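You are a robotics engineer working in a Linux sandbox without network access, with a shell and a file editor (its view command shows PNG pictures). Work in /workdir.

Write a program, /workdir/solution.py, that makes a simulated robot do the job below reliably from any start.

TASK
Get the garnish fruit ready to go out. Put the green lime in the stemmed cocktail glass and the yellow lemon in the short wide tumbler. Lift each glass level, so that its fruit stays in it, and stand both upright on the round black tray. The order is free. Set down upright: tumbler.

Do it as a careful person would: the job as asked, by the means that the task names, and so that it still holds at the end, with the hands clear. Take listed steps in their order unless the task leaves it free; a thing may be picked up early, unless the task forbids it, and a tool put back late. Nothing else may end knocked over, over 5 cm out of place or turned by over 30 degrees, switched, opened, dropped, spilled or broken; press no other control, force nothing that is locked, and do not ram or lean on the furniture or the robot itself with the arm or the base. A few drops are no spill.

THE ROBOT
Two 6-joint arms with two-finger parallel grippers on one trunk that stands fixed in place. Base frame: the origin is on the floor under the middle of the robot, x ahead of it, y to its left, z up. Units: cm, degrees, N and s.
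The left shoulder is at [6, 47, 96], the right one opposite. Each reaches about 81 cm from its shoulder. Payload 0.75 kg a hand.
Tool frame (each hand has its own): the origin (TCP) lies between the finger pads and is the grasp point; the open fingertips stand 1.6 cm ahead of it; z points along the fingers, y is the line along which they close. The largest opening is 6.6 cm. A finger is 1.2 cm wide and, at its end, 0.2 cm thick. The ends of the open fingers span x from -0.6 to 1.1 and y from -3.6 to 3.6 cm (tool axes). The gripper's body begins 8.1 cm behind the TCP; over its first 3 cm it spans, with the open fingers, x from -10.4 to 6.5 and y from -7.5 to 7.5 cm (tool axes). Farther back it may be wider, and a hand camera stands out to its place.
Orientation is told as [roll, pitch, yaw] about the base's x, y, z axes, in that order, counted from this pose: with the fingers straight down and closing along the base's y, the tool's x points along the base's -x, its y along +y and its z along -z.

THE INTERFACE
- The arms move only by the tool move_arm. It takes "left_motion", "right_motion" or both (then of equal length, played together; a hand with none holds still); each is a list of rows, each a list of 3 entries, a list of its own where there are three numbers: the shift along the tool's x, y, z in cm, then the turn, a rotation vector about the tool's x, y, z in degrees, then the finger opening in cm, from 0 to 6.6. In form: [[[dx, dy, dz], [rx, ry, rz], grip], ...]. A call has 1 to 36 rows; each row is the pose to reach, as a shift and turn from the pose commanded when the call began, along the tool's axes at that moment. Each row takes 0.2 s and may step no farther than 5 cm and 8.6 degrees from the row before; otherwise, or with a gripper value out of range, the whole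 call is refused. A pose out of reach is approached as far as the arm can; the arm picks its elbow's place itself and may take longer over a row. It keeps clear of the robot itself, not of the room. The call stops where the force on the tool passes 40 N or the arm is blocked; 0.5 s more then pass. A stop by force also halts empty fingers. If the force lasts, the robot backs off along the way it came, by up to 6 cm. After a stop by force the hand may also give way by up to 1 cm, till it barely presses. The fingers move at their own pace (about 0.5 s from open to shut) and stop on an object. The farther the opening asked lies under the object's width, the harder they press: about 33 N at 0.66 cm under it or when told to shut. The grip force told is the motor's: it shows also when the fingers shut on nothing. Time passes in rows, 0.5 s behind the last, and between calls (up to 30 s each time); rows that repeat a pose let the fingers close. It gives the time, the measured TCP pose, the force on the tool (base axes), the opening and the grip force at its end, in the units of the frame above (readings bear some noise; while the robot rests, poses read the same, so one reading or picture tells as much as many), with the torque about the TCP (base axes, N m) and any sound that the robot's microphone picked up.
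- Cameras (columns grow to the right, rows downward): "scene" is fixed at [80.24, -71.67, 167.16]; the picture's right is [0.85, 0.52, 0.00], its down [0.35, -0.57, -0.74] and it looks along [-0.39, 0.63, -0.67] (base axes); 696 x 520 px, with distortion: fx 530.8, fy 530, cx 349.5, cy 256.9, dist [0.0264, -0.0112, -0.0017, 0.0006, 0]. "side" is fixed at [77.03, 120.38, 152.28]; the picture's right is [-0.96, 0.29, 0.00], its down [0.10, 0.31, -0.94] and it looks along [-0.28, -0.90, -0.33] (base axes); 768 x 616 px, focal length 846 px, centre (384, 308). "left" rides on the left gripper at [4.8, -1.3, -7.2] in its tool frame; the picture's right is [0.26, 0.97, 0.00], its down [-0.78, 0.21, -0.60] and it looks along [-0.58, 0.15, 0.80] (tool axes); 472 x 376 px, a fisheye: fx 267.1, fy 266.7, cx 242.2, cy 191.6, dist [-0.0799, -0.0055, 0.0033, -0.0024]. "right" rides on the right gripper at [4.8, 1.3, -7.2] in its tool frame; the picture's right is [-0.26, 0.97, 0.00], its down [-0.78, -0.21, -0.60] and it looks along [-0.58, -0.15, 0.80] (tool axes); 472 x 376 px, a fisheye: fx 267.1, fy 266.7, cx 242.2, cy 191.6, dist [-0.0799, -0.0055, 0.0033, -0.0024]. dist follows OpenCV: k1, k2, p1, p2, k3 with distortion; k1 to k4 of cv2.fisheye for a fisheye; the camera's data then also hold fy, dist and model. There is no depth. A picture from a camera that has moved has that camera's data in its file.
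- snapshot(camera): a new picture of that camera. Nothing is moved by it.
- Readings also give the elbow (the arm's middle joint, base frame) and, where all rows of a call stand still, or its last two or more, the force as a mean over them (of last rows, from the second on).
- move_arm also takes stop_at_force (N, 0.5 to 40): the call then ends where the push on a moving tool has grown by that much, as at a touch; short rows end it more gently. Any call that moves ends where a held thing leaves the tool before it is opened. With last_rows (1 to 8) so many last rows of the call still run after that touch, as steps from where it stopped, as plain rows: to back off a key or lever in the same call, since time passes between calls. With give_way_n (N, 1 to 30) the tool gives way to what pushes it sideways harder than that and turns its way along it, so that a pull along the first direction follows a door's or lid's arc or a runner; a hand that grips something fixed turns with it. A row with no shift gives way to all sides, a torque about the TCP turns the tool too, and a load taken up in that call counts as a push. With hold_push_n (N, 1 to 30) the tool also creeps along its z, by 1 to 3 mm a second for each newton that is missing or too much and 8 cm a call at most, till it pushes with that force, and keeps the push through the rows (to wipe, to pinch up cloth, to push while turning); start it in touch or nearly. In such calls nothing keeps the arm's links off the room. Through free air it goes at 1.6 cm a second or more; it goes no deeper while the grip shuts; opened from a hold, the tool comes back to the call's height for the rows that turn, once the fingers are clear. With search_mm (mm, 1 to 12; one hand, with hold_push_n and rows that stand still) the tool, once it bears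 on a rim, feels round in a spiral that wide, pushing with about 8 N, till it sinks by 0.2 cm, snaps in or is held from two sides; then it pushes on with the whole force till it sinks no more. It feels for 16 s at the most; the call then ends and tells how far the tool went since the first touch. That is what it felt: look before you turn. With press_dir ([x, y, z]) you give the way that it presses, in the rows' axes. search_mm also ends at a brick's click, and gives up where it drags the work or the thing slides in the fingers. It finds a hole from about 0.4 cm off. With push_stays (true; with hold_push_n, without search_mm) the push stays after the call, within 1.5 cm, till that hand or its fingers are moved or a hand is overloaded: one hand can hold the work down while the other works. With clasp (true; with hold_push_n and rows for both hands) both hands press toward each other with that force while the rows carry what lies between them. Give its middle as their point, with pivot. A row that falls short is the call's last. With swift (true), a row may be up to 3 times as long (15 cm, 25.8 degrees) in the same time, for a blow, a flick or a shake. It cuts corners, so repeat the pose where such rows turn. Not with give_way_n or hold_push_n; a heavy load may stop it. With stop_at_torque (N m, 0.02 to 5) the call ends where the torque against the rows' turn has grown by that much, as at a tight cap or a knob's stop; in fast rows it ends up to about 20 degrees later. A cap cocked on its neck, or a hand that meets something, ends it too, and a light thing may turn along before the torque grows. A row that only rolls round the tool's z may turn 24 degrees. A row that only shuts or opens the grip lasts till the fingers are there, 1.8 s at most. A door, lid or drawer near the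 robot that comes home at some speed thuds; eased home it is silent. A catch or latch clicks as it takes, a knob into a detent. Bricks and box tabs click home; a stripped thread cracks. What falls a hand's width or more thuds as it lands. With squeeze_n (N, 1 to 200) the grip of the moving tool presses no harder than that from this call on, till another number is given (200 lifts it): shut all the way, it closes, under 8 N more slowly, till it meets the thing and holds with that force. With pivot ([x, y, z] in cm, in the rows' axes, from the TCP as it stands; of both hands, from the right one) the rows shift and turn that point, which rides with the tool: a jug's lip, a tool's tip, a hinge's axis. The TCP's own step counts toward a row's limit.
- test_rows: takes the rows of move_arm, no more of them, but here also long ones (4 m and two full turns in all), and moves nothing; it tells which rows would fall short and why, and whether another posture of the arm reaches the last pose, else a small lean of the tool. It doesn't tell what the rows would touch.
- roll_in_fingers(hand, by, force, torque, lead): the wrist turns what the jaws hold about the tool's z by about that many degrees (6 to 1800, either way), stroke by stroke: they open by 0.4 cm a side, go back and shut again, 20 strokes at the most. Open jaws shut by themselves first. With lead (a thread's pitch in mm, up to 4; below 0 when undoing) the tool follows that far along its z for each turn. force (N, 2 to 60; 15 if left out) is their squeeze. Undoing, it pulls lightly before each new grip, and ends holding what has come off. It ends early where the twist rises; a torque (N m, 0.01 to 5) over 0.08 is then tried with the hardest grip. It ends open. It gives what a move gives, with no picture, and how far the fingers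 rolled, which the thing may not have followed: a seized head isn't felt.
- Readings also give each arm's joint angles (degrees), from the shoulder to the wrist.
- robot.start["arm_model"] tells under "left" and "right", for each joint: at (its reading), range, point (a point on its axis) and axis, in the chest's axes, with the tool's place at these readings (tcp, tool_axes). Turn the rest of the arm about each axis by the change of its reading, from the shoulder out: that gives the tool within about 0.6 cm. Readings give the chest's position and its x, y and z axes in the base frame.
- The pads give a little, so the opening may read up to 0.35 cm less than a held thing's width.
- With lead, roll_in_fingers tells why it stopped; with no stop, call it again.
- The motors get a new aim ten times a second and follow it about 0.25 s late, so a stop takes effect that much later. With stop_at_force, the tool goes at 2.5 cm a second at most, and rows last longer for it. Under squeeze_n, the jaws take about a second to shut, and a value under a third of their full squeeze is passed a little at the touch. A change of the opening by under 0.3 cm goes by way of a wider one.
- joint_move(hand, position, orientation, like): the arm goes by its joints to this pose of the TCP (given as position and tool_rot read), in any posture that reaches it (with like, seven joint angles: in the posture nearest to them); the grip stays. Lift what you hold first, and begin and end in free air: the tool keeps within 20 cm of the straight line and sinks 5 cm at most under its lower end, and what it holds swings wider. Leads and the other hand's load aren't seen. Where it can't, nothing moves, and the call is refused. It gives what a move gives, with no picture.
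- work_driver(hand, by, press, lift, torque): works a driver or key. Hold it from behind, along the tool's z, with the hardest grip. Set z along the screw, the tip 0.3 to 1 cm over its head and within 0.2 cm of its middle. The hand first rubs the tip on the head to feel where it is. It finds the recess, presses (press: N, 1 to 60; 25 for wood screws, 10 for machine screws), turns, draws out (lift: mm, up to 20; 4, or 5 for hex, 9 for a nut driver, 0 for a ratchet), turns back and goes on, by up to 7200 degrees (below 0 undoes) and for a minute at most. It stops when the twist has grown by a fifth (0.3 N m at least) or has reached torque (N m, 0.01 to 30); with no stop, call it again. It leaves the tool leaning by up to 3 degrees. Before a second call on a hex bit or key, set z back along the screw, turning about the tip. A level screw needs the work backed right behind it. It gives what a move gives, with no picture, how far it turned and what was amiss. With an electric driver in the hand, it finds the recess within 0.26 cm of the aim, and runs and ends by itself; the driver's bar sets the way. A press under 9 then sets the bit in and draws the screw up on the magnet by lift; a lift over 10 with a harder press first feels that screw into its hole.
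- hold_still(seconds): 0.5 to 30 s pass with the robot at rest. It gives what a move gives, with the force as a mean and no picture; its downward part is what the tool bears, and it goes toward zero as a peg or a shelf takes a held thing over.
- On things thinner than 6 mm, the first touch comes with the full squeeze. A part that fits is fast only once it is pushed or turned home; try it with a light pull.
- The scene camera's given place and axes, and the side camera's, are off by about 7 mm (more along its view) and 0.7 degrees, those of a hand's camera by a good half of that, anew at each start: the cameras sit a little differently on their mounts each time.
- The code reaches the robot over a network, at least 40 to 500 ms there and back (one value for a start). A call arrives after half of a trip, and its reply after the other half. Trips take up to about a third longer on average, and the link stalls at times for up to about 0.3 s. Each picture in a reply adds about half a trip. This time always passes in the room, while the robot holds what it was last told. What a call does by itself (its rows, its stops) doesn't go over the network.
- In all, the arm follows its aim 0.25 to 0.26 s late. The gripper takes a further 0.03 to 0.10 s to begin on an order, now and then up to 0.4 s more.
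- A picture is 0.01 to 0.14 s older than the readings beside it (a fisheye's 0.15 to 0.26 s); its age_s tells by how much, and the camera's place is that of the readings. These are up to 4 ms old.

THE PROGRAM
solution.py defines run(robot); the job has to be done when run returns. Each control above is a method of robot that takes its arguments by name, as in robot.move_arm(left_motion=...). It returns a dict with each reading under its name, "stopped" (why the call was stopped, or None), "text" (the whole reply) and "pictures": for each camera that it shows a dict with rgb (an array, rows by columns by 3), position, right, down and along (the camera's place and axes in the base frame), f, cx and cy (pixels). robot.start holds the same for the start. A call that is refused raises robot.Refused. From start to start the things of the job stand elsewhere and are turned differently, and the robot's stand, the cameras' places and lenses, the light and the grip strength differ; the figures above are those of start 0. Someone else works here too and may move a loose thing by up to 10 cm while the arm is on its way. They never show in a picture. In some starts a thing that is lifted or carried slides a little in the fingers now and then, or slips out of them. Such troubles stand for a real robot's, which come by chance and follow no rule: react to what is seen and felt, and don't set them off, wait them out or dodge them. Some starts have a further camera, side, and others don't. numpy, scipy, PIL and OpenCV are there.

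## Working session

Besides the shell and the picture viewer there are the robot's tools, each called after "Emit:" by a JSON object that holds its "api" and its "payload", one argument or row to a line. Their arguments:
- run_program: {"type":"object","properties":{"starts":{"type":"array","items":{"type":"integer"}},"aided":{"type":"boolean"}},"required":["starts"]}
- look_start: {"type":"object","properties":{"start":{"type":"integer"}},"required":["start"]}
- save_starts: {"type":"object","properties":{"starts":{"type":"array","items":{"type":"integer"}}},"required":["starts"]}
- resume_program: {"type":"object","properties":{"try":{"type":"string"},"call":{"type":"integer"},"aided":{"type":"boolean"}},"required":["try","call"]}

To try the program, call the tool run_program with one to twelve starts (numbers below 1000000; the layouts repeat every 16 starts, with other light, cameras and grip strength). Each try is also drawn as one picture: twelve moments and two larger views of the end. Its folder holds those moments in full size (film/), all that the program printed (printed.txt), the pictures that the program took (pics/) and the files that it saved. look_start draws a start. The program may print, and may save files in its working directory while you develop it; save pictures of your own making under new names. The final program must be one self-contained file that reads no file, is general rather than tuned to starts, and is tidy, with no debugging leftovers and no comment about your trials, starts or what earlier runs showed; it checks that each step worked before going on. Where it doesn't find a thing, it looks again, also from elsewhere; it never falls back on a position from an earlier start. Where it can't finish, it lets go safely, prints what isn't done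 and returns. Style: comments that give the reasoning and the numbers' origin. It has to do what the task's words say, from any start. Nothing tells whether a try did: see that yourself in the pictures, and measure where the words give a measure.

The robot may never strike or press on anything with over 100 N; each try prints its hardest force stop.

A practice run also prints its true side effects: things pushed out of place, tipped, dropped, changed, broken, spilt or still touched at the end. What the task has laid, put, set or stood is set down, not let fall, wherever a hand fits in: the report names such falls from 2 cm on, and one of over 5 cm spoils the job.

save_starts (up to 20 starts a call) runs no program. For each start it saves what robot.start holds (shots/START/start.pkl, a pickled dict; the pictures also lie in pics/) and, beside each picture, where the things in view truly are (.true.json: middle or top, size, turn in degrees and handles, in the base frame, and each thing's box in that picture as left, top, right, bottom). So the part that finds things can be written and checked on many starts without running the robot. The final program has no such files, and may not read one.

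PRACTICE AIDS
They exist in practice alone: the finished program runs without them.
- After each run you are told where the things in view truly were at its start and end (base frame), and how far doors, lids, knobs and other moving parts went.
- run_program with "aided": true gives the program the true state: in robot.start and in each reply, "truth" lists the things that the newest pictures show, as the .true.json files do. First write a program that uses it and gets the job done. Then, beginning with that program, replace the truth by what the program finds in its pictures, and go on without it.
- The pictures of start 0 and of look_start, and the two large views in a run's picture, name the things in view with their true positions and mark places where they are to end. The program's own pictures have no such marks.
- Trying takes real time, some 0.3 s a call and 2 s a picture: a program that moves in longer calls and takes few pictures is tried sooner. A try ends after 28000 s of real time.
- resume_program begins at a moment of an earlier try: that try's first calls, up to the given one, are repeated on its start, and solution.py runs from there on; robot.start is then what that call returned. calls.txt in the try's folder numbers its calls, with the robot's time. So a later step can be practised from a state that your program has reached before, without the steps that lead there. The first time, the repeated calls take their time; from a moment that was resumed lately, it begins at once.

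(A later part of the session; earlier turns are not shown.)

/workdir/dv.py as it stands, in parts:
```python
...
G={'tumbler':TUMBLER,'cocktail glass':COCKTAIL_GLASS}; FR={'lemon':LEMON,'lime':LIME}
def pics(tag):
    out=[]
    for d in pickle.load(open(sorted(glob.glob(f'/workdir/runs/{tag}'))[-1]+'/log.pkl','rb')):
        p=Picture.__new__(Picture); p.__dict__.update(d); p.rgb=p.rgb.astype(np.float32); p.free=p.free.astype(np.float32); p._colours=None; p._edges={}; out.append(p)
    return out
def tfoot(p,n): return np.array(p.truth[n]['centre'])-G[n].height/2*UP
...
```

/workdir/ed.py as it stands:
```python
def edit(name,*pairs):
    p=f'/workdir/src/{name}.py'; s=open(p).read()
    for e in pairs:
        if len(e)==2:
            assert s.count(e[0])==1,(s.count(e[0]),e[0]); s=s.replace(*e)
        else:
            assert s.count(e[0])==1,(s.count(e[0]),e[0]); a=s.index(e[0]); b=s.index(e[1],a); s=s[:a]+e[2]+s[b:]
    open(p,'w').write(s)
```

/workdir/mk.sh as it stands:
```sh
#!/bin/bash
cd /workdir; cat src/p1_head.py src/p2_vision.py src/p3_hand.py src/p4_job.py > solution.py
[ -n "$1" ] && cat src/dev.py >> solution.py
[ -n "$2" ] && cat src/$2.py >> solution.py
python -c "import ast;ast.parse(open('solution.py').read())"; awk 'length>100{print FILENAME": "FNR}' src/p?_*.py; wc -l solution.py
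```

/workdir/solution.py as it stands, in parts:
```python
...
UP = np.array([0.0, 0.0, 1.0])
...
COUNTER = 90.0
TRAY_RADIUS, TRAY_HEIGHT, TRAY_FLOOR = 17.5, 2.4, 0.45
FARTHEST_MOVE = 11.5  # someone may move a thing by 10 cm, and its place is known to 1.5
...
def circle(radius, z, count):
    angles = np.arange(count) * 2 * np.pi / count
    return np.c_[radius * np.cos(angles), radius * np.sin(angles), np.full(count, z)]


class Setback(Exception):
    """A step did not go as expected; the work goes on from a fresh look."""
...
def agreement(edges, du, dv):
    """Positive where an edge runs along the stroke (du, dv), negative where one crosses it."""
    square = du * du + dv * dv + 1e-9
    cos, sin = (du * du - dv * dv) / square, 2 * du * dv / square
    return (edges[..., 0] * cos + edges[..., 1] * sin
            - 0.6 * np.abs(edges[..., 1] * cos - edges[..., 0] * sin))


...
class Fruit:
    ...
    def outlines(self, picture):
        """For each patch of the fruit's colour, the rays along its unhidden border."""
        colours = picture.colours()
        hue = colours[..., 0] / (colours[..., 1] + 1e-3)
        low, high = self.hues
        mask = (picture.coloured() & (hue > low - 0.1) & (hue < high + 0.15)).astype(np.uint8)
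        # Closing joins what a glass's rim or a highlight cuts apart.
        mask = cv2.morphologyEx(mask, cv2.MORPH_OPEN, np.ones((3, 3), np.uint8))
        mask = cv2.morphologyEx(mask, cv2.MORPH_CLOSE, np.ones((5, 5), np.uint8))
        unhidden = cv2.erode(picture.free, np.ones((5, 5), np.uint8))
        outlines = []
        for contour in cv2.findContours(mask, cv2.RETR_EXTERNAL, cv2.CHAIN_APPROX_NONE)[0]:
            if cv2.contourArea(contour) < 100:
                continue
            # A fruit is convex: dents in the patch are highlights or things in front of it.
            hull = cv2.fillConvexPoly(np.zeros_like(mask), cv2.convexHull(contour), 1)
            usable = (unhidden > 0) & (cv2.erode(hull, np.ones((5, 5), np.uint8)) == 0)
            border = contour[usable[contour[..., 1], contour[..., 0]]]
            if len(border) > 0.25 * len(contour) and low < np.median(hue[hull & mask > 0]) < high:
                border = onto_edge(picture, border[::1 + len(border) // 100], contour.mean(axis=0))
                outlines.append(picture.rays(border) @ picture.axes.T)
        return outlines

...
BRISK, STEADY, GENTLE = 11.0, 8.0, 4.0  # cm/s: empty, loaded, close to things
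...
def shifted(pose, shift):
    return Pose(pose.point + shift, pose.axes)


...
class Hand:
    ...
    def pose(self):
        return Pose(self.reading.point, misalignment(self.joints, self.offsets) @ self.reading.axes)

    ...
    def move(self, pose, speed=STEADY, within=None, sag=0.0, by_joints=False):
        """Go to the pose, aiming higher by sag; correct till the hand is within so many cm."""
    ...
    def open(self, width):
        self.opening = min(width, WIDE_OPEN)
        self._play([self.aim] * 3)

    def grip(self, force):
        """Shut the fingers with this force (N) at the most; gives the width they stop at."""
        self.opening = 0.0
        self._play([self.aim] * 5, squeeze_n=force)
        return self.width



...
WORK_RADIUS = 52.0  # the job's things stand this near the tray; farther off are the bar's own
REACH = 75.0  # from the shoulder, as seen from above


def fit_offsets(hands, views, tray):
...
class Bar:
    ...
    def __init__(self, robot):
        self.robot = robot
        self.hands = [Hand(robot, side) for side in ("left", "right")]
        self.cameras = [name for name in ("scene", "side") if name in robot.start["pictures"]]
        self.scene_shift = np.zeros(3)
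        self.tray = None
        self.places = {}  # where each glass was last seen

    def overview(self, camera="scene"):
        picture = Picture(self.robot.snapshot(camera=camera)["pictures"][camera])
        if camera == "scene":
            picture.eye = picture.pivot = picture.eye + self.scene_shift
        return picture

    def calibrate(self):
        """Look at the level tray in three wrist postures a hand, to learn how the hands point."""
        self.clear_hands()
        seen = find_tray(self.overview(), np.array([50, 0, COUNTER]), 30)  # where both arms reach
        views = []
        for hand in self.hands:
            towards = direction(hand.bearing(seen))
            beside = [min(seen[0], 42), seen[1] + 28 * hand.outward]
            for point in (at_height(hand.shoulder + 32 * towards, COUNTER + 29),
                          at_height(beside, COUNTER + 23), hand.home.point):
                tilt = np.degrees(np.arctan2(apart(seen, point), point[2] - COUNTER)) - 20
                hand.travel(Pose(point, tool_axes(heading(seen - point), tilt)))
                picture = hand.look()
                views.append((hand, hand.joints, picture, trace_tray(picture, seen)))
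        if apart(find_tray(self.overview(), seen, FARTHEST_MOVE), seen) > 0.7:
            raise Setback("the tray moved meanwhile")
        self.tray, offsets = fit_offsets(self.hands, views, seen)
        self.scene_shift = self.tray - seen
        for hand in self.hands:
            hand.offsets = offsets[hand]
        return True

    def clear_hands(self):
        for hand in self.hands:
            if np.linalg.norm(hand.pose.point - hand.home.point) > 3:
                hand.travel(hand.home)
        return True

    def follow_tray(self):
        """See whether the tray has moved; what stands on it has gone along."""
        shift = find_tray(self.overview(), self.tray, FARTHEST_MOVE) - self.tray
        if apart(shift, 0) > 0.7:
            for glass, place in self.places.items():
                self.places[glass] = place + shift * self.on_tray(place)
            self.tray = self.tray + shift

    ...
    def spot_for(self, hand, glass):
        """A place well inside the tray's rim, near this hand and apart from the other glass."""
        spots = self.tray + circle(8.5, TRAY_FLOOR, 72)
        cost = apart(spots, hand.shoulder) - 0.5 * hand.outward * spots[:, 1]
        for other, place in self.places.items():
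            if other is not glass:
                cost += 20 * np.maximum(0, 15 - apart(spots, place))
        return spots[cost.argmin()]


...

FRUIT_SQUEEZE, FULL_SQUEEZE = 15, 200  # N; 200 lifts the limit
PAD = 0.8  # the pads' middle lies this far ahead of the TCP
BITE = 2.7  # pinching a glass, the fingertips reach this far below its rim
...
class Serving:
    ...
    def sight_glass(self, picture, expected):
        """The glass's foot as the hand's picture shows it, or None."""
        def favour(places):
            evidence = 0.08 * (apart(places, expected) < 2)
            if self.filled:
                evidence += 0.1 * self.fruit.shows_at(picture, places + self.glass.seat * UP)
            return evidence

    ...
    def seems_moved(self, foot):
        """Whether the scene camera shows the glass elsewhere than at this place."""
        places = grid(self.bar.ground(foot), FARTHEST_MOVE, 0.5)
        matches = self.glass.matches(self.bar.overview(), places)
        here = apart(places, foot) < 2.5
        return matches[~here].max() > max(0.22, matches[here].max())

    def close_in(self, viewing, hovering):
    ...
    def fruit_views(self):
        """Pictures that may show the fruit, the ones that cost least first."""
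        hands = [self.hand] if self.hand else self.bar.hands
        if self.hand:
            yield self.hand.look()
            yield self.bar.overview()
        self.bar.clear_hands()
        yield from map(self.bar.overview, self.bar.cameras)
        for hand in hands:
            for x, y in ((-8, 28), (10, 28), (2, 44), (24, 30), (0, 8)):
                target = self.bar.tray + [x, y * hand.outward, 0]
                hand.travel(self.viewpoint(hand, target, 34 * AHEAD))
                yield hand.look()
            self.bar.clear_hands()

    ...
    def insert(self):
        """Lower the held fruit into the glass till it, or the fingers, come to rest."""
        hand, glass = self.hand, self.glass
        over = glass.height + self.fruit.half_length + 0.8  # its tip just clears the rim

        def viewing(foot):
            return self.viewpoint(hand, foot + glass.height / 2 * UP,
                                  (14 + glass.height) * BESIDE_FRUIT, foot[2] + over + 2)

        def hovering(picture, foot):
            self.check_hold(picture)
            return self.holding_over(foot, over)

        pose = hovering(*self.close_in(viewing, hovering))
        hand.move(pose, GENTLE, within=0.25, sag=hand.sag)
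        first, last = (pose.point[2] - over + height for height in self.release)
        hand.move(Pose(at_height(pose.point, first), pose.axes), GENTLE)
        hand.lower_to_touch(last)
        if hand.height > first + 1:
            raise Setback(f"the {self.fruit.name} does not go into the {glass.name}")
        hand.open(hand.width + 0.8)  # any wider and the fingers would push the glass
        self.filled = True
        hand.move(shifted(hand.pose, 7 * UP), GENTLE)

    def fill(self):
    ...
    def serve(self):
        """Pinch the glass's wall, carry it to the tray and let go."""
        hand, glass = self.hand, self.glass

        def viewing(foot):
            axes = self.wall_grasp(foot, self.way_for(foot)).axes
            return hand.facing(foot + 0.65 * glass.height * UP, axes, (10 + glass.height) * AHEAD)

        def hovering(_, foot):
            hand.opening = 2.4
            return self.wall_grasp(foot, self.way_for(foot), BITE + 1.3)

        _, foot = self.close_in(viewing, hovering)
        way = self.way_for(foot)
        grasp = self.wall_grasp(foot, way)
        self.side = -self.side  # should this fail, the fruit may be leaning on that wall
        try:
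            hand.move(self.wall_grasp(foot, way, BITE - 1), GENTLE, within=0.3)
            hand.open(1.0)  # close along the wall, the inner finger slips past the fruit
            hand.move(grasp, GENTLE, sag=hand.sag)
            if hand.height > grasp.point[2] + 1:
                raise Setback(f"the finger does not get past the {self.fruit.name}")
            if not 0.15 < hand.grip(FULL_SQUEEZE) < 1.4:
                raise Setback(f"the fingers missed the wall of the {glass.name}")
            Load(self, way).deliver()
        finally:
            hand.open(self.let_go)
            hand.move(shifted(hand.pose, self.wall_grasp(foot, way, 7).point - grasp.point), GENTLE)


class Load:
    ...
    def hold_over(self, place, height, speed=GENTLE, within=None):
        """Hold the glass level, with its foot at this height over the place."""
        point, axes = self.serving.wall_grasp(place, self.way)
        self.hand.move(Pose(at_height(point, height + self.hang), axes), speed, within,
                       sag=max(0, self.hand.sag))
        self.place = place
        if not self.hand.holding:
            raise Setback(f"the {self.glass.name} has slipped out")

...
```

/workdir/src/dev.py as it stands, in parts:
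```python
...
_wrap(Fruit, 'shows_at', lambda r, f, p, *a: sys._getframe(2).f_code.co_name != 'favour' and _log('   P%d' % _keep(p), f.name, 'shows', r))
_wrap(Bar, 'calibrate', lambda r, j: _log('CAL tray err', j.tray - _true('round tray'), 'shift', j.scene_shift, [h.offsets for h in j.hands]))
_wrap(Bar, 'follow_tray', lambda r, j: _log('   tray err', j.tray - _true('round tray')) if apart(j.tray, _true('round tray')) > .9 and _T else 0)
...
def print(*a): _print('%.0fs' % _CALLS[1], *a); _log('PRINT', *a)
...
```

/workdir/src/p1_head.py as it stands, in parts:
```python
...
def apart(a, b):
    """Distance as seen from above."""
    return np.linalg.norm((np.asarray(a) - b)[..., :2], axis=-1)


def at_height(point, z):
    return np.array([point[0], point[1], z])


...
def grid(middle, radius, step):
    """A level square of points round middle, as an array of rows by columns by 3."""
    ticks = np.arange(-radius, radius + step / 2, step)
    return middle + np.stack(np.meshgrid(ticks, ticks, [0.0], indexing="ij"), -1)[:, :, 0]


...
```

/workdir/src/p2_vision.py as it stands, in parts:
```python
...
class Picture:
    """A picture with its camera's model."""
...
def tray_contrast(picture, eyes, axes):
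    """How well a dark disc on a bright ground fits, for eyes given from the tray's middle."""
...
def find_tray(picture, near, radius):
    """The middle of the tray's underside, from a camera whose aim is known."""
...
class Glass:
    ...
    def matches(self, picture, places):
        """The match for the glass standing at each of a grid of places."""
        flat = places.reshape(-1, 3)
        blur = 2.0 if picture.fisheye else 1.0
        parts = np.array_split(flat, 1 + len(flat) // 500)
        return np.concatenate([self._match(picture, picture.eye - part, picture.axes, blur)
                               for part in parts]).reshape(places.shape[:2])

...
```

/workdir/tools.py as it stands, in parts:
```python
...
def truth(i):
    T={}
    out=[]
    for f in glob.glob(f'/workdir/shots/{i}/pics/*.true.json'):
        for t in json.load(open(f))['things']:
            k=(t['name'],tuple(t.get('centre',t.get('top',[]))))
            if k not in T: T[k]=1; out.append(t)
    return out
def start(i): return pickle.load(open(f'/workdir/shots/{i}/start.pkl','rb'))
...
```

Emit:
{"api": "run_program", "payload": {
  "starts": [208,209,210,211,212,213,214,215],
  "aided": true
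}}

```text
start 208: the program ran to its end; ended at 241 s after 205 calls; force stops 0; side effects: none; picture: runs/022_start208/film.png
truly, at the start (base frame, cm): lime middle [48.1, -21.9, 92.3], turned 10.0 degrees; cocktail glass middle [64.2, -32.6, 97.0], turned 32.0 degrees; lemon middle [53.8, 31.3, 92.8], turned -168.0 degrees; tumbler middle [66.7, 25.4, 94.6], turned 123.0 degrees; round tray middle [56.0, 0.0, 91.3], turned -90.0 degrees; plastic cup middle [50.0, 66.0, 94.4], turned -90.0 degrees; sponge middle [47.0, -66.0, 91.6]; plastic cup middle [46.0, 76.0, 94.4], turned 60.0 degrees; plastic cup middle [61.0, 66.0, 94.4], turned 10.0 degrees
truly, at the end (base frame, cm): lime middle [52.7, -7.8, 102.2], turned 49.0 degrees; cocktail glass middle [52.2, -8.2, 97.4], turned 59.0 degrees; lemon middle [51.5, 7.9, 94.7], turned 131.0 degrees; tumbler middle [51.5, 7.8, 95.0], turned 99.0 degrees; round tray middle [56.0, 0.0, 91.3], turned -90.0 degrees; sponge middle [47.0, -66.0, 91.6]; plastic cup middle [50.0, 66.0, 94.4], turned -90.0 degrees; plastic cup middle [46.0, 76.0, 94.4], turned 60.0 degrees; plastic cup middle [61.0, 66.0, 94.4], turned 10.0 degrees
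truly, parts that move: lane two send button slides from 0 (shut) to 2 (open) mm: -0 at the start, -0 to -0 on the way, -0 at the end; lane three send button slides from 0 (shut) to 2 (open) mm: -0 at the start, -0 to -0 on the way, -0 at the end; lane five send button slides from 0 (shut) to 2 (open) mm: -0 at the start, -0 to -0 on the way, -0 at the end; lane four send button slides from 0 (shut) to 2 (open) mm: -0 at the start, -0 to -0 on the way, -0 at the end; lane one send button slides from 0 (shut) to 2 (open) mm: -0 at the start, -0 to -0 on the way, -0 at the end; lane six send button slides from 0 (shut) to 2 (open) mm: -0 at the start, -0 to -0 on the way, -0 at the end
96s Setback: the finger does not get past the lemon.
240s Done: the tumbler with the lemon in it stands on the tray.
240s Done: the cocktail glass with the lime in it stands on the tray.

start 209: the program ran to its end; ended at 257 s after 194 calls; force stops 0; side effects: none; picture: runs/022_start209/film.png
truly, at the start (base frame, cm): lime middle [46.0, -32.0, 92.3], turned -112.0 degrees; cocktail glass middle [56.9, -26.2, 97.0], turned -164.0 degrees; lemon middle [37.4, 28.9, 92.8], turned -125.0 degrees; tumbler middle [62.1, 28.0, 94.6], turned -86.0 degrees; round tray middle [48.2, 3.6, 91.2], turned -87.0 degrees; sponge middle [42.0, -61.0, 91.6]; plastic cup middle [45.0, 71.0, 94.4], turned -90.0 degrees; plastic cup middle [56.0, 71.0, 94.4], turned 10.0 degrees; plastic cup middle [41.0, 81.0, 94.4], turned 60.0 degrees
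truly, at the end (base frame, cm): lime middle [45.0, -3.2, 102.2], turned 43.0 degrees; cocktail glass middle [44.2, -3.7, 97.4], turned -135.0 degrees; lemon middle [44.1, 11.4, 95.5], turned -38.0 degrees; tumbler middle [44.4, 10.7, 95.0], turned -107.0 degrees; round tray middle [48.2, 3.6, 91.2], turned -87.0 degrees; sponge middle [42.0, -61.0, 91.6]; plastic cup middle [45.0, 71.0, 94.4], turned -90.0 degrees; plastic cup middle [56.0, 71.0, 94.4], turned 10.0 degrees; plastic cup middle [41.0, 81.0, 94.4], turned 60.0 degrees
truly, parts that move: lane two send button slides from 0 (shut) to 2 (open) mm: -0 at the start, -0 to -0 on the way, -0 at the end; lane three send button slides from 0 (shut) to 2 (open) mm: -0 at the start, -0 to -0 on the way, -0 at the end; lane five send button slides from 0 (shut) to 2 (open) mm: -0 at the start, -0 to -0 on the way, -0 at the end; lane four send button slides from 0 (shut) to 2 (open) mm: -0 at the start, -0 to -0 on the way, -0 at the end; lane one send button slides from 0 (shut) to 2 (open) mm: -0 at the start, -0 to -0 on the way, -0 at the end; lane six send button slides from 0 (shut) to 2 (open) mm: -0 at the start, -0 to -0 on the way, -0 at the end
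256s Done: the tumbler with the lemon in it stands on the tray.
256s Done: the cocktail glass with the lime in it stands on the tray.

start 210: the program ran to its end; ended at 294 s after 190 calls; force stops 0; side effects: none; picture: runs/022_start210/film.png
truly, at the start (base frame, cm): lime middle [39.9, -25.8, 92.3], turned 13.0 degrees; cocktail glass middle [51.6, -33.9, 97.0], turned -154.0 degrees; lemon middle [43.9, 25.9, 92.8], turned -106.0 degrees; tumbler middle [59.0, 30.5, 94.6], turned -67.0 degrees; round tray middle [43.4, -1.8, 91.2], turned 92.0 degrees; plastic cup middle [45.0, 66.0, 94.4], turned -90.0 degrees; sponge middle [42.0, -66.0, 91.6]; plastic cup middle [41.0, 76.0, 94.4], turned 60.0 degrees; plastic cup middle [56.0, 66.0, 94.4], turned 10.0 degrees; plastic cup middle [52.0, 75.0, 94.4], turned -40.0 degrees
truly, at the end (base frame, cm): lime middle [39.0, -9.6, 102.0], turned 55.0 degrees; cocktail glass middle [38.9, -9.5, 97.4], turned -119.0 degrees; lemon middle [39.6, 6.2, 95.1], turned -17.0 degrees; tumbler middle [40.0, 5.8, 95.0], turned -98.0 degrees; round tray middle [43.4, -1.8, 91.2], turned 92.0 degrees; plastic cup middle [45.0, 66.0, 94.4], turned -90.0 degrees; sponge middle [42.0, -66.0, 91.6]; plastic cup middle [41.0, 76.0, 94.4], turned 60.0 degrees; plastic cup middle [56.0, 66.0, 94.4], turned 10.0 degrees; plastic cup middle [52.0, 75.0, 94.4], turned -40.0 degrees
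truly, parts that move: lane two send button slides from 0 (shut) to 2 (open) mm: -0 at the start, -0 to -0 on the way, -0 at the end; lane three send button slides from 0 (shut) to 2 (open) mm: -0 at the start, -0 to -0 on the way, -0 at the end; lane five send button slides from 0 (shut) to 2 (open) mm: -0 at the start, -0 to -0 on the way, -0 at the end; lane four send button slides from 0 (shut) to 2 (open) mm: -0 at the start, -0 to -0 on the way, -0 at the end; lane one send button slides from 0 (shut) to 2 (open) mm: -0 at the start, -0 to -0 on the way, -0 at the end; lane six send button slides from 0 (shut) to 2 (open) mm: -0 at the start, -0 to -0 on the way, -0 at the end
291s Done: the tumbler with the lemon in it stands on the tray.
291s Done: the cocktail glass with the lime in it stands on the tray.

start 211: the program ran to its end; ended at 230 s after 177 calls; force stops 0; side effects: none; picture: runs/022_start211/film.png
truly, at the start (base frame, cm): lime middle [39.7, -29.2, 92.3], turned 128.0 degrees; cocktail glass middle [53.1, -27.0, 97.0], turned 173.0 degrees; lemon middle [43.6, 37.2, 92.8], turned -100.0 degrees; tumbler middle [49.5, 26.4, 94.6], turned 162.0 degrees; round tray middle [46.0, 0.0, 91.3], turned -90.0 degrees; plastic cup middle [40.0, 66.0, 94.4], turned -90.0 degrees; sponge middle [37.0, -66.0, 91.6]; plastic cup middle [51.0, 66.0, 94.4], turned 10.0 degrees; plastic cup middle [36.0, 76.0, 94.4], turned 60.0 degrees; plastic cup middle [47.0, 75.0, 94.4], turned -40.0 degrees; lane two send button middle [62.1, 35.2, 90.2], slid to -0.0 (shut 0.0, open 0.2); lane five send button middle [62.9, -34.4, 90.2], slid to -0.0 (shut 0.0, open 0.2); lane one send button middle [65.0, 58.7, 90.2], slid to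 -0.0 (shut 0.0, open 0.2)
truly, at the end (base frame, cm): lime middle [42.4, -8.4, 102.1], turned -142.0 degrees; cocktail glass middle [42.1, -8.2, 97.4], turned -162.0 degrees; lemon middle [41.7, 8.5, 95.6], turned -49.0 degrees; tumbler middle [42.3, 8.0, 95.0], turned 134.0 degrees; round tray middle [46.0, 0.0, 91.3], turned -90.0 degrees; sponge middle [37.0, -66.0, 91.6]; plastic cup middle [51.0, 66.0, 94.4], turned 10.0 degrees; lane two send button middle [62.1, 35.2, 90.2], slid to -0.0 (shut 0.0, open 0.2); lane five send button middle [62.9, -34.4, 90.2], slid to -0.0 (shut 0.0, open 0.2)
truly, parts that move: lane two send button slides from 0 (shut) to 2 (open) mm: -0 at the start, -0 to -0 on the way, -0 at the end; lane five send button slides from 0 (shut) to 2 (open) mm: -0 at the start, -0 to -0 on the way, -0 at the end; lane one send button slides from 0 (shut) to 2 (open) mm: -0 at the start, -0 to -0 on the way, -0 at the end; lane three send button slides from 0 (shut) to 2 (open) mm: -0 at the start, -0 to -0 on the way, -0 at the end; lane four send button slides from 0 (shut) to 2 (open) mm: -0 at the start, -0 to -0 on the way, -0 at the end; lane six send button slides from 0 (shut) to 2 (open) mm: -0 at the start, -0 to -0 on the way, -0 at the end
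228s Done: the tumbler with the lemon in it stands on the tray.
228s Done: the cocktail glass with the lime in it stands on the tray.

start 212: the program ran to its end; ended at 286 s after 184 calls; force stops 0; side effects: none; picture: runs/022_start212/film.png
truly, at the start (base frame, cm): lime middle [38.5, -38.3, 92.3], turned 28.0 degrees; cocktail glass middle [53.7, -37.8, 97.0], turned -18.0 degrees; lemon middle [40.3, 26.5, 92.8], turned -53.0 degrees; tumbler middle [52.6, 17.2, 94.6], turned -44.0 degrees; round tray middle [46.0, -10.0, 91.3], turned -90.0 degrees; plastic cup middle [40.0, 56.0, 94.4], turned -90.0 degrees; plastic cup middle [36.0, 66.0, 94.4], turned 60.0 degrees; plastic cup middle [51.0, 56.0, 94.4], turned 10.0 degrees; plastic cup middle [47.0, 65.0, 94.4], turned -40.0 degrees; sponge middle [37.0, -76.0, 91.6]; tall glass middle [40.0, 79.0, 97.5], turned -90.0 degrees; lane five send button middle [62.9, -44.4, 90.2], slid to -0.0 (shut 0.0, open 0.2); jigger middle [60.0, 68.0, 94.4], turned -90.0 degrees; lid middle [58.0, 80.0, 112.9], turned -70.0 degrees; lane one send button middle [65.0, 48.7, 90.2], slid to -0.0 (shut 0.0, open 0.2)
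truly, at the end (base frame, cm): lime middle [41.5, -18.0, 102.0], turned -127.0 degrees; cocktail glass middle [41.7, -18.2, 97.4], turned 16.0 degrees; lemon middle [42.7, -2.1, 95.6], turned -61.0 degrees; tumbler middle [43.2, -2.5, 95.0], turned -55.0 degrees; round tray middle [46.0, -10.0, 91.3], turned -90.0 degrees; plastic cup middle [40.0, 56.0, 94.4], turned -90.0 degrees; plastic cup middle [36.0, 66.0, 94.4], turned 60.0 degrees; plastic cup middle [51.0, 56.0, 94.4], turned 10.0 degrees; plastic cup middle [47.0, 65.0, 94.4], turned -40.0 degrees; sponge middle [37.0, -76.0, 91.6]; lane five send button middle [62.9, -44.4, 90.2], slid to -0.0 (shut 0.0, open 0.2); lane one send button middle [65.0, 48.7, 90.2], slid to -0.0 (shut 0.0, open 0.2)
truly, parts that move: lane five send button slides from 0 (shut) to 2 (open) mm: -0 at the start, -0 to -0 on the way, -0 at the end; lane one send button slides from 0 (shut) to 2 (open) mm: -0 at the start, -0 to -0 on the way, -0 at the end; lane two send button slides from 0 (shut) to 2 (open) mm: -0 at the start, -0 to -0 on the way, -0 at the end; lane three send button slides from 0 (shut) to 2 (open) mm: -0 at the start, -0 to -0 on the way, -0 at the end; lane four send button slides from 0 (shut) to 2 (open) mm: -0 at the start, -0 to -0 on the way, -0 at the end; lane six send button slides from 0 (shut) to 2 (open) mm: -0 at the start, -0 to -0 on the way, -0 at the end
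283s Done: the tumbler with the lemon in it stands on the tray.
283s Done: the cocktail glass with the lime in it stands on the tray.

start 213: the program ran to its end; ended at 245 s after 207 calls; force stops 0; side effects: none; picture: runs/022_start213/film.png
truly, at the start (base frame, cm): lime middle [46.5, -37.4, 92.3], turned 6.0 degrees; cocktail glass middle [58.0, -34.9, 97.0], turned -58.0 degrees; lemon middle [52.5, 33.9, 92.8], turned 69.0 degrees; tumbler middle [66.2, 35.1, 94.7], turned 10.0 degrees; round tray middle [51.3, 1.0, 91.2], turned -26.0 degrees; plastic cup middle [50.0, 66.0, 94.4], turned -90.0 degrees; sponge middle [47.0, -66.0, 91.6]; plastic cup middle [46.0, 76.0, 94.4], turned 60.0 degrees; plastic cup middle [61.0, 66.0, 94.4], turned 10.0 degrees; plastic cup middle [57.0, 75.0, 94.4], turned -40.0 degrees
truly, at the end (base frame, cm): lime middle [48.8, -5.9, 102.2], turned -132.0 degrees; cocktail glass middle [48.0, -6.1, 97.4], turned -25.0 degrees; lemon middle [48.3, 7.6, 95.7], turned 177.0 degrees; tumbler middle [47.9, 7.7, 95.0], turned -16.0 degrees; round tray middle [51.3, 1.0, 91.2], turned -26.0 degrees; sponge middle [47.0, -66.0, 91.6]; plastic cup middle [50.0, 66.0, 94.4], turned -90.0 degrees; plastic cup middle [46.0, 76.0, 94.4], turned 60.0 degrees; plastic cup middle [61.0, 66.0, 94.4], turned 10.0 degrees; plastic cup middle [57.0, 75.0, 94.4], turned -40.0 degrees
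truly, parts that move: lane two send button slides from 0 (shut) to 2 (open) mm: -0 at the start, -0 to -0 on the way, -0 at the end; lane three send button slides from 0 (shut) to 2 (open) mm: -0 at the start, -0 to -0 on the way, -0 at the end; lane five send button slides from 0 (shut) to 2 (open) mm: -0 at the start, -0 to -0 on the way, -0 at the end; lane four send button slides from 0 (shut) to 2 (open) mm: -0 at the start, -0 to -0 on the way, -0 at the end; lane one send button slides from 0 (shut) to 2 (open) mm: -0 at the start, -0 to -0 on the way, -0 at the end; shaker lid turns from 0 (shut) to 100 (open) degrees: 100 at the start, 100 to 100 on the way, 100 at the end; lane six send button slides from 0 (shut) to 2 (open) mm: -0 at the start, -0 to -0 on the way, -0 at the end
244s Done: the tumbler with the lemon in it stands on the tray.
244s Done: the cocktail glass with the lime in it stands on the tray.

start 214: the program ran to its end; ended at 214 s after 181 calls; force stops 0; side effects: none; picture: runs/022_start214/film.png
truly, at the start (base frame, cm): lime middle [34.5, -31.6, 92.3], turned 120.0 degrees; cocktail glass middle [46.6, -31.4, 97.0], turned -57.0 degrees; lemon middle [35.7, 33.5, 92.8], turned -144.0 degrees; tumbler middle [41.2, 19.5, 94.6], turned 61.0 degrees; round tray middle [41.0, -5.0, 91.3], turned -90.0 degrees; plastic cup middle [35.0, 61.0, 94.4], turned -90.0 degrees; plastic cup middle [46.0, 61.0, 94.4], turned 10.0 degrees; plastic cup middle [31.0, 71.0, 94.4], turned 60.0 degrees; plastic cup middle [42.0, 70.0, 94.4], turned -40.0 degrees; sponge middle [32.0, -71.0, 91.6]; lane five send button middle [57.9, -39.4, 90.2], slid to -0.0 (shut 0.0, open 0.2); lane one send button middle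 [60.0, 53.7, 90.2], slid to -0.0 (shut 0.0, open 0.2); lane two send button middle [57.1, 30.2, 90.2], slid to -0.0 (shut 0.0, open 0.2); tall glass middle [35.0, 84.0, 97.5], turned -90.0 degrees; jigger middle [55.0, 73.0, 94.4], turned -90.0 degrees; lane six send button middle [61.3, -62.7, 90.2], slid to -0.0 (shut 0.0, open 0.2)
truly, at the end (base frame, cm): lime middle [37.2, -12.7, 102.1], turned -116.0 degrees; cocktail glass middle [37.4, -12.7, 97.4], turned -28.0 degrees; lemon middle [37.7, 2.7, 94.8], turned 146.0 degrees; tumbler middle [37.7, 2.5, 95.0], turned 45.0 degrees; round tray middle [41.0, -5.0, 91.3], turned -90.0 degrees; plastic cup middle [35.0, 61.0, 94.4], turned -90.0 degrees; plastic cup middle [46.0, 61.0, 94.4], turned 10.0 degrees; plastic cup middle [31.0, 71.0, 94.4], turned 60.0 degrees; sponge middle [32.0, -71.0, 91.6]; plastic cup middle [42.0, 70.0, 94.4], turned -40.0 degrees; lane five send button middle [57.9, -39.4, 90.2], slid to -0.0 (shut 0.0, open 0.2); lane one send button middle [60.0, 53.7, 90.2], slid to -0.0 (shut 0.0, open 0.2); lane two send button middle [57.1, 30.2, 90.2], slid to -0.0 (shut 0.0, open 0.2); tall glass middle [35.0, 84.0, 97.5], turned -90.0 degrees; jigger middle [55.0, 73.0, 94.4], turned -90.0 degrees; lane six send button middle [61.3, -62.7, 90.2], slid to -0.0 (shut 0.0, open 0.2)
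truly, parts that move: lane five send button slides from 0 (shut) to 2 (open) mm: -0 at the start, -0 to -0 on the way, -0 at the end; lane one send button slides from 0 (shut) to 2 (open) mm: -0 at the start, -0 to -0 on the way, -0 at the end; lane two send button slides from 0 (shut) to 2 (open) mm: -0 at the start, -0 to -0 on the way, -0 at the end; lane six send button slides from 0 (shut) to 2 (open) mm: -0 at the start, -0 to -0 on the way, -0 at the end; lane three send button slides from 0 (shut) to 2 (open) mm: -0 at the start, -0 to -0 on the way, -0 at the end; lane four send button slides from 0 (shut) to 2 (open) mm: -0 at the start, -0 to -0 on the way, -0 at the end
213s Done: the tumbler with the lemon in it stands on the tray.
213s Done: the cocktail glass with the lime in it stands on the tray.

start 215: the program ran to its end; ended at 214 s after 185 calls; force stops 0; side effects: none; picture: runs/022_start215/film.png
truly, at the start (base frame, cm): lime middle [37.3, -31.1, 92.3], turned 150.0 degrees; cocktail glass middle [54.3, -28.0, 97.0], turned 112.0 degrees; lemon middle [37.3, 36.3, 92.8], turned 27.0 degrees; tumbler middle [57.9, 37.3, 94.6], turned 24.0 degrees; round tray middle [51.0, 5.0, 91.3], turned -90.0 degrees; sponge middle [42.0, -61.0, 91.6]; plastic cup middle [45.0, 71.0, 94.4], turned -90.0 degrees; plastic cup middle [56.0, 71.0, 94.4], turned 10.0 degrees; plastic cup middle [41.0, 81.0, 94.4], turned 60.0 degrees
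truly, at the end (base frame, cm): lime middle [49.5, -1.7, 102.1], turned -147.0 degrees; cocktail glass middle [49.0, -1.8, 97.4], turned 125.0 degrees; lemon middle [46.4, 12.0, 95.7], turned -3.0 degrees; tumbler middle [47.2, 12.1, 95.0], turned -1.0 degrees; round tray middle [51.0, 5.0, 91.3], turned -90.0 degrees; sponge middle [42.0, -61.0, 91.6]; plastic cup middle [45.0, 71.0, 94.4], turned -90.0 degrees; plastic cup middle [56.0, 71.0, 94.4], turned 10.0 degrees; plastic cup middle [41.0, 81.0, 94.4], turned 60.0 degrees
truly, parts that move: lane two send button slides from 0 (shut) to 2 (open) mm: -0 at the start, -0 to -0 on the way, -0 at the end; lane three send button slides from 0 (shut) to 2 (open) mm: -0 at the start, -0 to -0 on the way, -0 at the end; lane five send button slides from 0 (shut) to 2 (open) mm: -0 at the start, -0 to -0 on the way, -0 at the end; lane four send button slides from 0 (shut) to 2 (open) mm: -0 at the start, -0 to -0 on the way, -0 at the end; lane one send button slides from 0 (shut) to 2 (open) mm: -0 at the start, -0 to -0 on the way, -0 at the end; lane six send button slides from 0 (shut) to 2 (open) mm: -0 at the start, -0 to -0 on the way, -0 at the end
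214s Done: the tumbler with the lemon in it stands on the tray.
214s Done: the cocktail glass with the lime in it stands on the tray.
```

```bash
cd /workdir && python ev.py '022*'; for d in runs/022*; do echo -n "${d#runs/022_start}: "; grep "seems moved" $d/log.txt | awk '{printf "%s:%s/%s ", $1, substr($5,1,1), $8}'; echo; done; cat tools.py | head -40; cat dv.py
```

```text
022_start208 tilt 2 3 clear 1.5 1.8 high 4.4 4.3 | 53 insert lemo[-0.1  0.  -3. ] | 153 insert lime[ 0.7  0.4 -1.5]
022_start209 tilt 1 3 clear 1.4 1.5 high 4.0 4.1 | 55 insert lemo[-1.1 -0.7 -4.3]
022_start210 tilt 4 2 clear 1.5 1.5 high 4.1 4.2 | 47 insert lemo[-0.2  0.  -4.2]
022_start211 tilt 3 4 clear 1.4 1.1 high 4.2 4.1 | 48 insert lemo[-0.1 -0.1 -3.5]
022_start212 tilt 4 4 clear 1.4 1.5 high 4.1 4.2 | 49 insert lemo[-0.6  1.  -3.8]
022_start213 tilt 4 1 clear 1.3 1.5 high 4.2 4.2 | 56 insert lemo[ 0.8  0.1 -3.9] | 149 insert lime[ 0.9 -0.2 -0.8]
022_start214 tilt 1 4 clear 1.5 1.5 high 4.2 4.2 | 49 insert lemo[-0.3  0.1 -4.1]
022_start215 tilt 2 5 clear 1.8 1.5 high 4.5 4.3 | 48 insert lemo[-1.3 -1.1 -4. ]
208: 25:F/0.5 28:F/0.5 31:F/0.5 44:F/0.5 131:F/0.2 134:F/0.2 137:F/0.2 
209: 30:F/0.4 33:F/0.4 36:F/0.4 47:F/0.6 116:F/0.4 119:F/0.4 122:F/0.4 
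210: 24:F/0.3 27:F/0.3 30:F/0.3 114:F/0.3 117:F/0.3 120:F/0.3 
211: 23:F/0.6 26:F/0.6 29:F/0.6 106:F/0.3 109:F/0.3 112:F/0.3 
212: 24:F/0.6 27:F/0.6 30:F/0.6 42:F/0.4 108:F/0.4 111:F/0.4 114:F/0.4 
213: 24:F/0.8 31:F/0.8 34:F/0.8 37:F/0.8 125:F/0.1 128:F/0.1 131:F/0.1 
214: 24:F/0.2 27:F/0.2 30:F/0.2 41:F/0.4 107:F/0.3 110:F/0.3 113:F/0.3 
215: 24:F/0.5 27:F/0.5 30:F/0.5 41:F/0.5 110:F/0.4 113:F/0.4 116:F/0.4 
import pickle,json,glob,numpy as np,cv2
def truth(i):
    T={}
    out=[]
    for f in glob.glob(f'/workdir/shots/{i}/pics/*.true.json'):
        for t in json.load(open(f))['things']:
            k=(t['name'],tuple(t.get('centre',t.get('top',[]))))
            if k not in T: T[k]=1; out.append(t)
    return out
def start(i): return pickle.load(open(f'/workdir/shots/{i}/start.pkl','rb'))
def sheet(ims,cols,name,scale=1):
    ims=[cv2.resize(i,None,fx=scale,fy=scale,interpolation=cv2.INTER_AREA if scale<1 else cv2.INTER_CUBIC) for i in ims]
    h=max(i.shape[0] for i in ims);w=max(i.shape[1] for i in ims)
    rows=(len(ims)+cols-1)//cols
    S=np.zeros((rows*h,cols*w,3),np.uint8)
    for k,i in enumerate(ims):
        if i.ndim==2: i=np.dstack([i]*3)
        S[k//cols*h:k//cols*h+i.shape[0],k%cols*w:k%cols*w+i.shape[1]]=i
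    cv2.imwrite(name,S[:,:,::-1])
from scipy.spatial.transform import Rotation as Rot
class Cam:
    def __init__(s,p):
        s.rgb=p['rgb']; s.o=np.array(p['position'],float); s.R=np.array([p['right'],p['down'],p['along']],float).T
        s.f=np.array([p['f'],p.get('fy',p['f'])]); s.c=np.array([p['cx'],p['cy']]); s.fish=p.get('model')=='fisheye'; s.d=np.array(p.get('dist',np.zeros(5)),float)
    def proj(s,P):
        Q=(np.asarray(P,float)-s.o)@s.R; x,y,z=Q[...,0],Q[...,1],Q[...,2]; d=s.d
        if s.fish:
            r=np.hypot(x,y)+1e-9; t=np.arctan2(r,z); t2=t*t; k=t*(1+t2*(d[0]+t2*(d[1]+t2*(d[2]+t2*d[3]))))/r
            u,v=x*k,y*k
        else:
            x,y=x/z,y/z; r2=x*x+y*y; k=1+r2*(d[0]+r2*(d[1]+r2*d[4]))
            u=x*k+2*d[2]*x*y+d[3]*(r2+2*x*x); v=y*k+d[2]*(r2+2*y*y)+2*d[3]*x*y
        return np.stack([u,v],-1)*s.f+s.c
    def ray(s,uv):
        uv=np.asarray(uv,float); K=np.array([[s.f[0],0,s.c[0]],[0,s.f[1],s.c[1]],[0,0,1]])
        n=(cv2.fisheye.undistortPoints if s.fish else cv2.undistortPoints)(uv.reshape(-1,1,2),K,s.d).reshape(-1,2)
        d=np.c_[n,np.ones(len(n))]@s.R.T
        return (d/np.linalg.norm(d,axis=1,keepdims=True)).reshape(uv.shape[:-1]+(3,))
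def ring(c,r,z,n=48):
    a=np.arange(n)*2*np.pi/n
from tools import pickle,glob,np,cv2,sheet,big,dots,start,truth
exec(''.join(open(f'/workdir/src/{n}.py').read() for n in ('p1_head','p2_vision','p3_hand','p4_job')))
np.set_printoptions(suppress=True,precision=2,linewidth=200)
G={'tumbler':TUMBLER,'cocktail glass':COCKTAIL_GLASS}; FR={'lemon':LEMON,'lime':LIME}
def pics(tag):
    out=[]
    for d in pickle.load(open(sorted(glob.glob(f'/workdir/runs/{tag}'))[-1]+'/log.pkl','rb')):
        p=Picture.__new__(Picture); p.__dict__.update(d); p.rgb=p.rgb.astype(np.float32); p.free=p.free.astype(np.float32); p._colours=None; p._edges={}; out.append(p)
    return out
def tfoot(p,n): return np.array(p.truth[n]['centre'])-G[n].height/2*UP
def show(p,draw=True):
    im=(p.rgb*(.7+.3*p.free[...,None])).astype(np.uint8)
    for u in p.uses if draw else []:
        if u[0]=='glass':
            a,b,_,_,w=G[u[1]]._strokes(p,(p.eye-u[4][1])[None],p.axes); dots(im,np.c_[a[0],b[0]][w[0]>0][::3],1,(255,0,0)); cv2.putText(im,'%.2f'%u[4][0],(5,45),0,.6,(0,255,255),2)
    cv2.putText(im,f'{p.n} {p.where}',(5,im.shape[0]-8),0,.6,(0,255,255),2)
    return im if p.fisheye else cv2.resize(im,(472,353),interpolation=cv2.INTER_AREA)
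def many(spec,draw=True,cols=4,scale=.8):
    ims=[]
    for part in spec.split():
        tag,ns=part.split(':'); P=pics(tag)
        for i in ns.split(','):
            p=P[int(i)]; im=show(p,draw)
            for u in p.uses:
                if u[0]=='glass' and p.truth and draw and p.fisheye:
                    a,b,_,_,w=G[u[1]]._strokes(p,(p.eye-tfoot(p,u[1]))[None],p.axes); dots(im,np.c_[a[0],b[0]][w[0]>0][1::5],1,(0,0,255))
            ims.append(im)
    sheet(ims,cols,'v/a.png',scale)
if __name__=='__main__':
    import sys
    many(sys.argv[1],len(sys.argv)<3)
```

```bash
cd /workdir && cat > t19.py <<'E'
from dv import *
for d in sorted(glob.glob('runs/022*')):
    out=[]
    for p in pics(d[5:]):
        if 'seems_moved' in p.where and not p.fisheye:
            n='tumbler' if apart(tfoot(p,'tumbler'),p.truth['round tray']['centre'])>14 else 'cocktail glass'
            f=tfoot(p,n); pl=grid(f,13,.5); m=G[n].matches(p,pl); h=apart(pl,f)<2.5
            out.append('%s%d%s %.2f/%.2f'%(n[0],p.n,p.where[0],m[h].max(),m[~h].max()))
    print(d[-3:],*out,sep=' | ')
E
python t19.py
```

```text
208 | t13r 0.82/0.45 | t15r 0.81/0.47 | t17r 0.82/0.43 | t20c 0.42/0.15 | c51r 0.62/0.12 | c53r 0.62/0.12 | c55r 0.62/0.12
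209 | t14r 0.36/0.11 | t16r 0.37/0.12 | t18r 0.37/0.13 | t21c 0.41/0.14 | c47r 0.66/0.17 | c49r 0.66/0.16 | c51r 0.66/0.16
210 | t13r 0.28/0.10 | t15r 0.28/0.25 | t17r 0.27/0.23 | c50r 0.48/0.12 | c52r 0.71/0.11 | c54r 0.69/0.11
211 | t13r 0.57/0.24 | t15r 0.57/0.22 | t17r 0.56/0.23 | c45r 0.38/0.16 | c47r 0.67/0.08 | c49r 0.67/0.09
212 | t13r 0.37/0.21 | t15r 0.36/0.24 | t17r 0.38/0.21 | t20c 0.24/0.20 | c46r 0.68/0.11 | c48r 0.68/0.10 | c50r 0.67/0.09
213 | t13r 0.42/0.18 | t16r 0.40/0.15 | t18r 0.40/0.20 | t20r 0.40/0.21 | c53r 0.70/0.12 | c55r 0.70/0.13 | c57r 0.70/0.15
214 | t13r 0.25/0.11 | t15r 0.25/0.13 | t17r 0.19/0.10 | t20c 0.27/0.16 | c44r 0.46/0.18 | c46r 0.44/0.17 | c48r 0.41/0.13
215 | t13r 0.50/0.08 | t15r 0.50/0.08 | t17r 0.50/0.08 | t20c 0.35/0.19 | c48r 0.71/0.13 | c50r 0.71/0.13 | c52r 0.71/0.11
```

```bash
cd /workdir && cat > t20.py <<'E'
from dv import *
from collections import defaultdict
R=defaultdict(list)
for d in sorted(glob.glob('runs/022*')):
    for p in pics(d[5:]):
        if 'calibrate' in p.where: continue
        t=at_height(p.truth['round tray']['centre'],90)
        pl=grid(t,11.5,1.).reshape(-1,3); c=tray_contrast(p,p.eye-pl,p.axes).max()
        try: e=apart(find_tray(p,t+[.3,.4,0],11.5),t)
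        except Setback: e=np.nan
        R[('hand ' if p.fisheye else 'scene ')+p.where].append((e,c))
for k,v in sorted(R.items()):
    e,c=np.array(v).T; ok=~np.isnan(e); print(k,len(e),'found',ok.sum(),'err',np.percentile(e[ok],[50,90,100]) if ok.any() else '', 'contrast',np.percentile(c,[0,50]))
for i in range(16):
    s=start(i); t=[at_height(x['centre'],90) for x in truth(i) if x['name']=='round tray'][0]; o=[]
    for c in s['pictures']:
        try: o.append('%s %.1f'%(c,apart(find_tray(Picture(s['pictures'][c]),np.array([50,0,90.]),30),t)))
        except Setback: o.append(c+' -')
    print(i,*o)
E
python t20.py
```

```text
hand __init__/fruit_depth 16 found 1 err [3.37 3.37 3.37] contrast [0.   0.07]
hand close_in/find_glass 33 found 19 err [0.69 2.08 2.46] contrast [0.09 0.29]
hand find_fruit/fruit_views 52 found 3 err [1.19 1.67 1.79] contrast [0.   0.16]
hand find_glass 49 found 33 err [0.59 1.04 1.24] contrast [0.17 0.35]
hand follow_slide/fruit_depth 112 found 23 err [1.21 2.61 2.82] contrast [0.02 0.18]
hand insert/close_in 16 found 6 err [0.61 1.35 1.6 ] contrast [0.01 0.25]
hand serve/close_in 17 found 3 err [1.06 2.51 2.87] contrast [0.02 0.1 ]
scene close_in/seems_moved 5 found 5 err [0.28 0.61 0.71] contrast [0.41 0.43]
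scene cross/follow_tray 106 found 106 err [0.24 0.88 0.91] contrast [0.29 0.42]
scene deliver/follow_tray 16 found 16 err [0.25 0.79 0.9 ] contrast [0.31 0.4 ]
scene find_fruit/fruit_views 16 found 16 err [0.22 0.81 0.9 ] contrast [0.37 0.43]
scene find_glass/likely_places 16 found 16 err [0.22 0.81 0.9 ] contrast [0.37 0.43]
scene follow_tray 49 found 49 err [0.21 0.88 0.91] contrast [0.27 0.43]
scene reach_fruit/seems_moved 49 found 49 err [0.26 0.9  0.91] contrast [0.33 0.43]
scene still_stands 16 found 16 err [0.23 0.82 0.91] contrast [0.36 0.42]
scene still_stands/follow_tray 16 found 16 err [0.24 0.81 0.91] contrast [0.36 0.42]
0 scene 0.5 right 13.2 left 10.9 side 0.6
1 scene 1.3 right - left 5.0 side 1.2
2 scene 0.7 right - left - side 0.7
3 scene 0.8 right - left - side 1.1
4 scene 1.6 right - left 14.5 side 0.8
5 scene 1.3 right - left - side 0.5
6 scene 2.7 right - left - side 0.9
7 scene 2.1 right - left - side 1.2
8 scene 0.2 right - left - side 1.6
9 scene 2.3 right - left - side 0.6
10 scene 0.9 right - left - side 1.2
11 scene 1.4 right - left - side 1.8
12 scene 2.0 right - left - side 3.6
13 scene 0.6 right 23.3 left - side 0.5
14 scene 1.4 right - left - side 2.0
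15 scene 0.2 right - left - side 1.9
```

```bash
cd /workdir && python - <<'E'
from ed import edit
edit('p4_job',
("        self.scene_shift = np.zeros(3)\n","        self.shifts = dict.fromkeys(self.cameras, 0.0)  # make up for the cameras' mounts\n"),
("""        if camera == "scene":
            picture.eye = picture.pivot = picture.eye + self.scene_shift
        return picture
""","""        picture.eye = picture.pivot = picture.eye + self.shifts[camera]
        return picture

    def sight_tray(self, near, radius):
        \"\"\"The tray's place, from the first fixed camera that shows it.\"\"\"
        for _ in range(2):
            for camera in self.cameras:
                with suppress(Setback):
                    return find_tray(self.overview(camera), near, radius)
            self.clear_hands()  # an arm may be in the way
        raise Setback("the tray is not to be seen")
"""),
("find_tray(self.overview(), np.array([50, 0, COUNTER]), 30)  # where both arms reach","self.sight_tray(np.array([50, 0, COUNTER]), 30)  # all that both arms reach"),
("        if apart(find_tray(self.overview(), seen, FARTHEST_MOVE), seen) > 0.7:","        if apart(self.sight_tray(seen, FARTHEST_MOVE), seen) > TRAY_SCATTER:"),
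("""        self.scene_shift = self.tray - seen
        for hand in self.hands:
            hand.offsets = offsets[hand]
""","""        for hand in self.hands:
            hand.offsets = offsets[hand]
        for camera in self.cameras:
            with suppress(Setback):
                self.shifts[camera] = self.tray - find_tray(self.overview(camera), self.tray, 5)
"""),
("""    def clear_hands(self):
        for hand in self.hands:
            if np.linalg.norm(hand.pose.point - hand.home.point) > 3:
""","""    def clear_hands(self):
        \"\"\"Take the empty hands back to where they began.\"\"\"
        for hand in self.hands:
            if not hand.holding and np.linalg.norm(hand.pose.point - hand.home.point) > 3:
"""),
("""        shift = find_tray(self.overview(), self.tray, FARTHEST_MOVE) - self.tray
        if apart(shift, 0) > 0.7:
""","""        shift = self.sight_tray(self.tray, FARTHEST_MOVE) - self.tray
        if apart(shift, 0) > TRAY_SCATTER:
"""),
("REACH = 75.0  # from the shoulder, as seen from above\n","REACH = 75.0  # from the shoulder, as seen from above\nTRAY_SCATTER = 0.7  # two sightings of a tray that has not moved differ by less\n"),
("""        def favour(places):
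            evidence""","""        def favour(places):  # small beside a true match of 0.3 to 0.8: it only tips the balance
            evidence"""),
("        return matches[~here].max() > max(0.22, matches[here].max())\n","        return matches[~here].max() > max(0.22, matches[here].max())  # chance edges give up to 0.2\n"),
("            hand.opening = 2.4\n","            hand.opening = 2.4  # a centimetre to spare on either side of the wall\n"),
("            if not 0.15 < hand.grip(FULL_SQUEEZE) < 1.4:\n","            if not 0.15 < hand.grip(FULL_SQUEEZE) < 1.4:  # on a curved wall they stop at about 0.5\n"),
("            self.hand.move(Pose","            self.hand.move(Pose") if False else ("        hand.move(shifted(hand.pose, 7 * UP), GENTLE)\n","        hand.move(shifted(hand.pose, 7 * UP), GENTLE)\n"),
("""            for x, y in ((-8, 28), (10, 28), (2, 44), (24, 30), (0, 8)):
""","""            for x, y in ((-8, 28), (10, 28), (2, 44), (24, 30), (0, 8)):  # cover the hand's side
"""),
("""        spots = self.tray + circle(8.5, TRAY_FLOOR, 72)
""","""        spots = self.tray + circle(8.5, TRAY_FLOOR, 72)  # 5 cm between the foot and the rim
"""),
("""                cost += 20 * np.maximum(0, 15 - apart(spots, place))
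""","""                cost += 20 * np.maximum(0, 15 - apart(spots, place))  # room for the gripper
"""),
("FRUIT_SQUEEZE, FULL_SQUEEZE = 15, 200  # N; 200 lifts the limit\n","FRUIT_SQUEEZE = 15  # N: over ten times a fruit's weight, and too little to bruise it\nFULL_SQUEEZE = 200  # lifts the limit: a glass hangs to one side of the pinch and twists it\n"),
)
edit('p2_vision',
("            if cv2.contourArea(contour) < 100:\n","            if cv2.contourArea(contour) < 100:  # px: less than a fruit in the farthest view\n"),
('''    """Positive where an edge runs along the stroke (du, dv), negative where one crosses it."""
''','''    """Positive where an edge runs within 30 degrees of the stroke (du, dv), else negative."""
'''))
s=open('src/dev.py').read().replace("j.scene_shift","j.shifts"); open('src/dev.py','w').write(s)
E
./mk.sh; python -m pyflakes solution.py 2>&1 | head; grep -n -i -E "truth|debug|start [0-9]|trial|open\(|pickle" solution.py; python - <<'E'
import numpy as np
print(np.degrees(np.arctan(1/0.6))/2)
E
```

```text
1425 solution.py
python3.13: No module named pyflakes
829:    def open(self, width):
1214:        hand.open(hand.width + 0.8)  # any wider and the fingers would push the glass
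1228:                hand.open(WIDE_OPEN)
1235:                hand.open(WIDE_OPEN)
1280:            hand.open(1.0)  # close along the wall, the inner finger slips past the fruit
1288:            hand.open(self.let_go)
29.51812173396324
```

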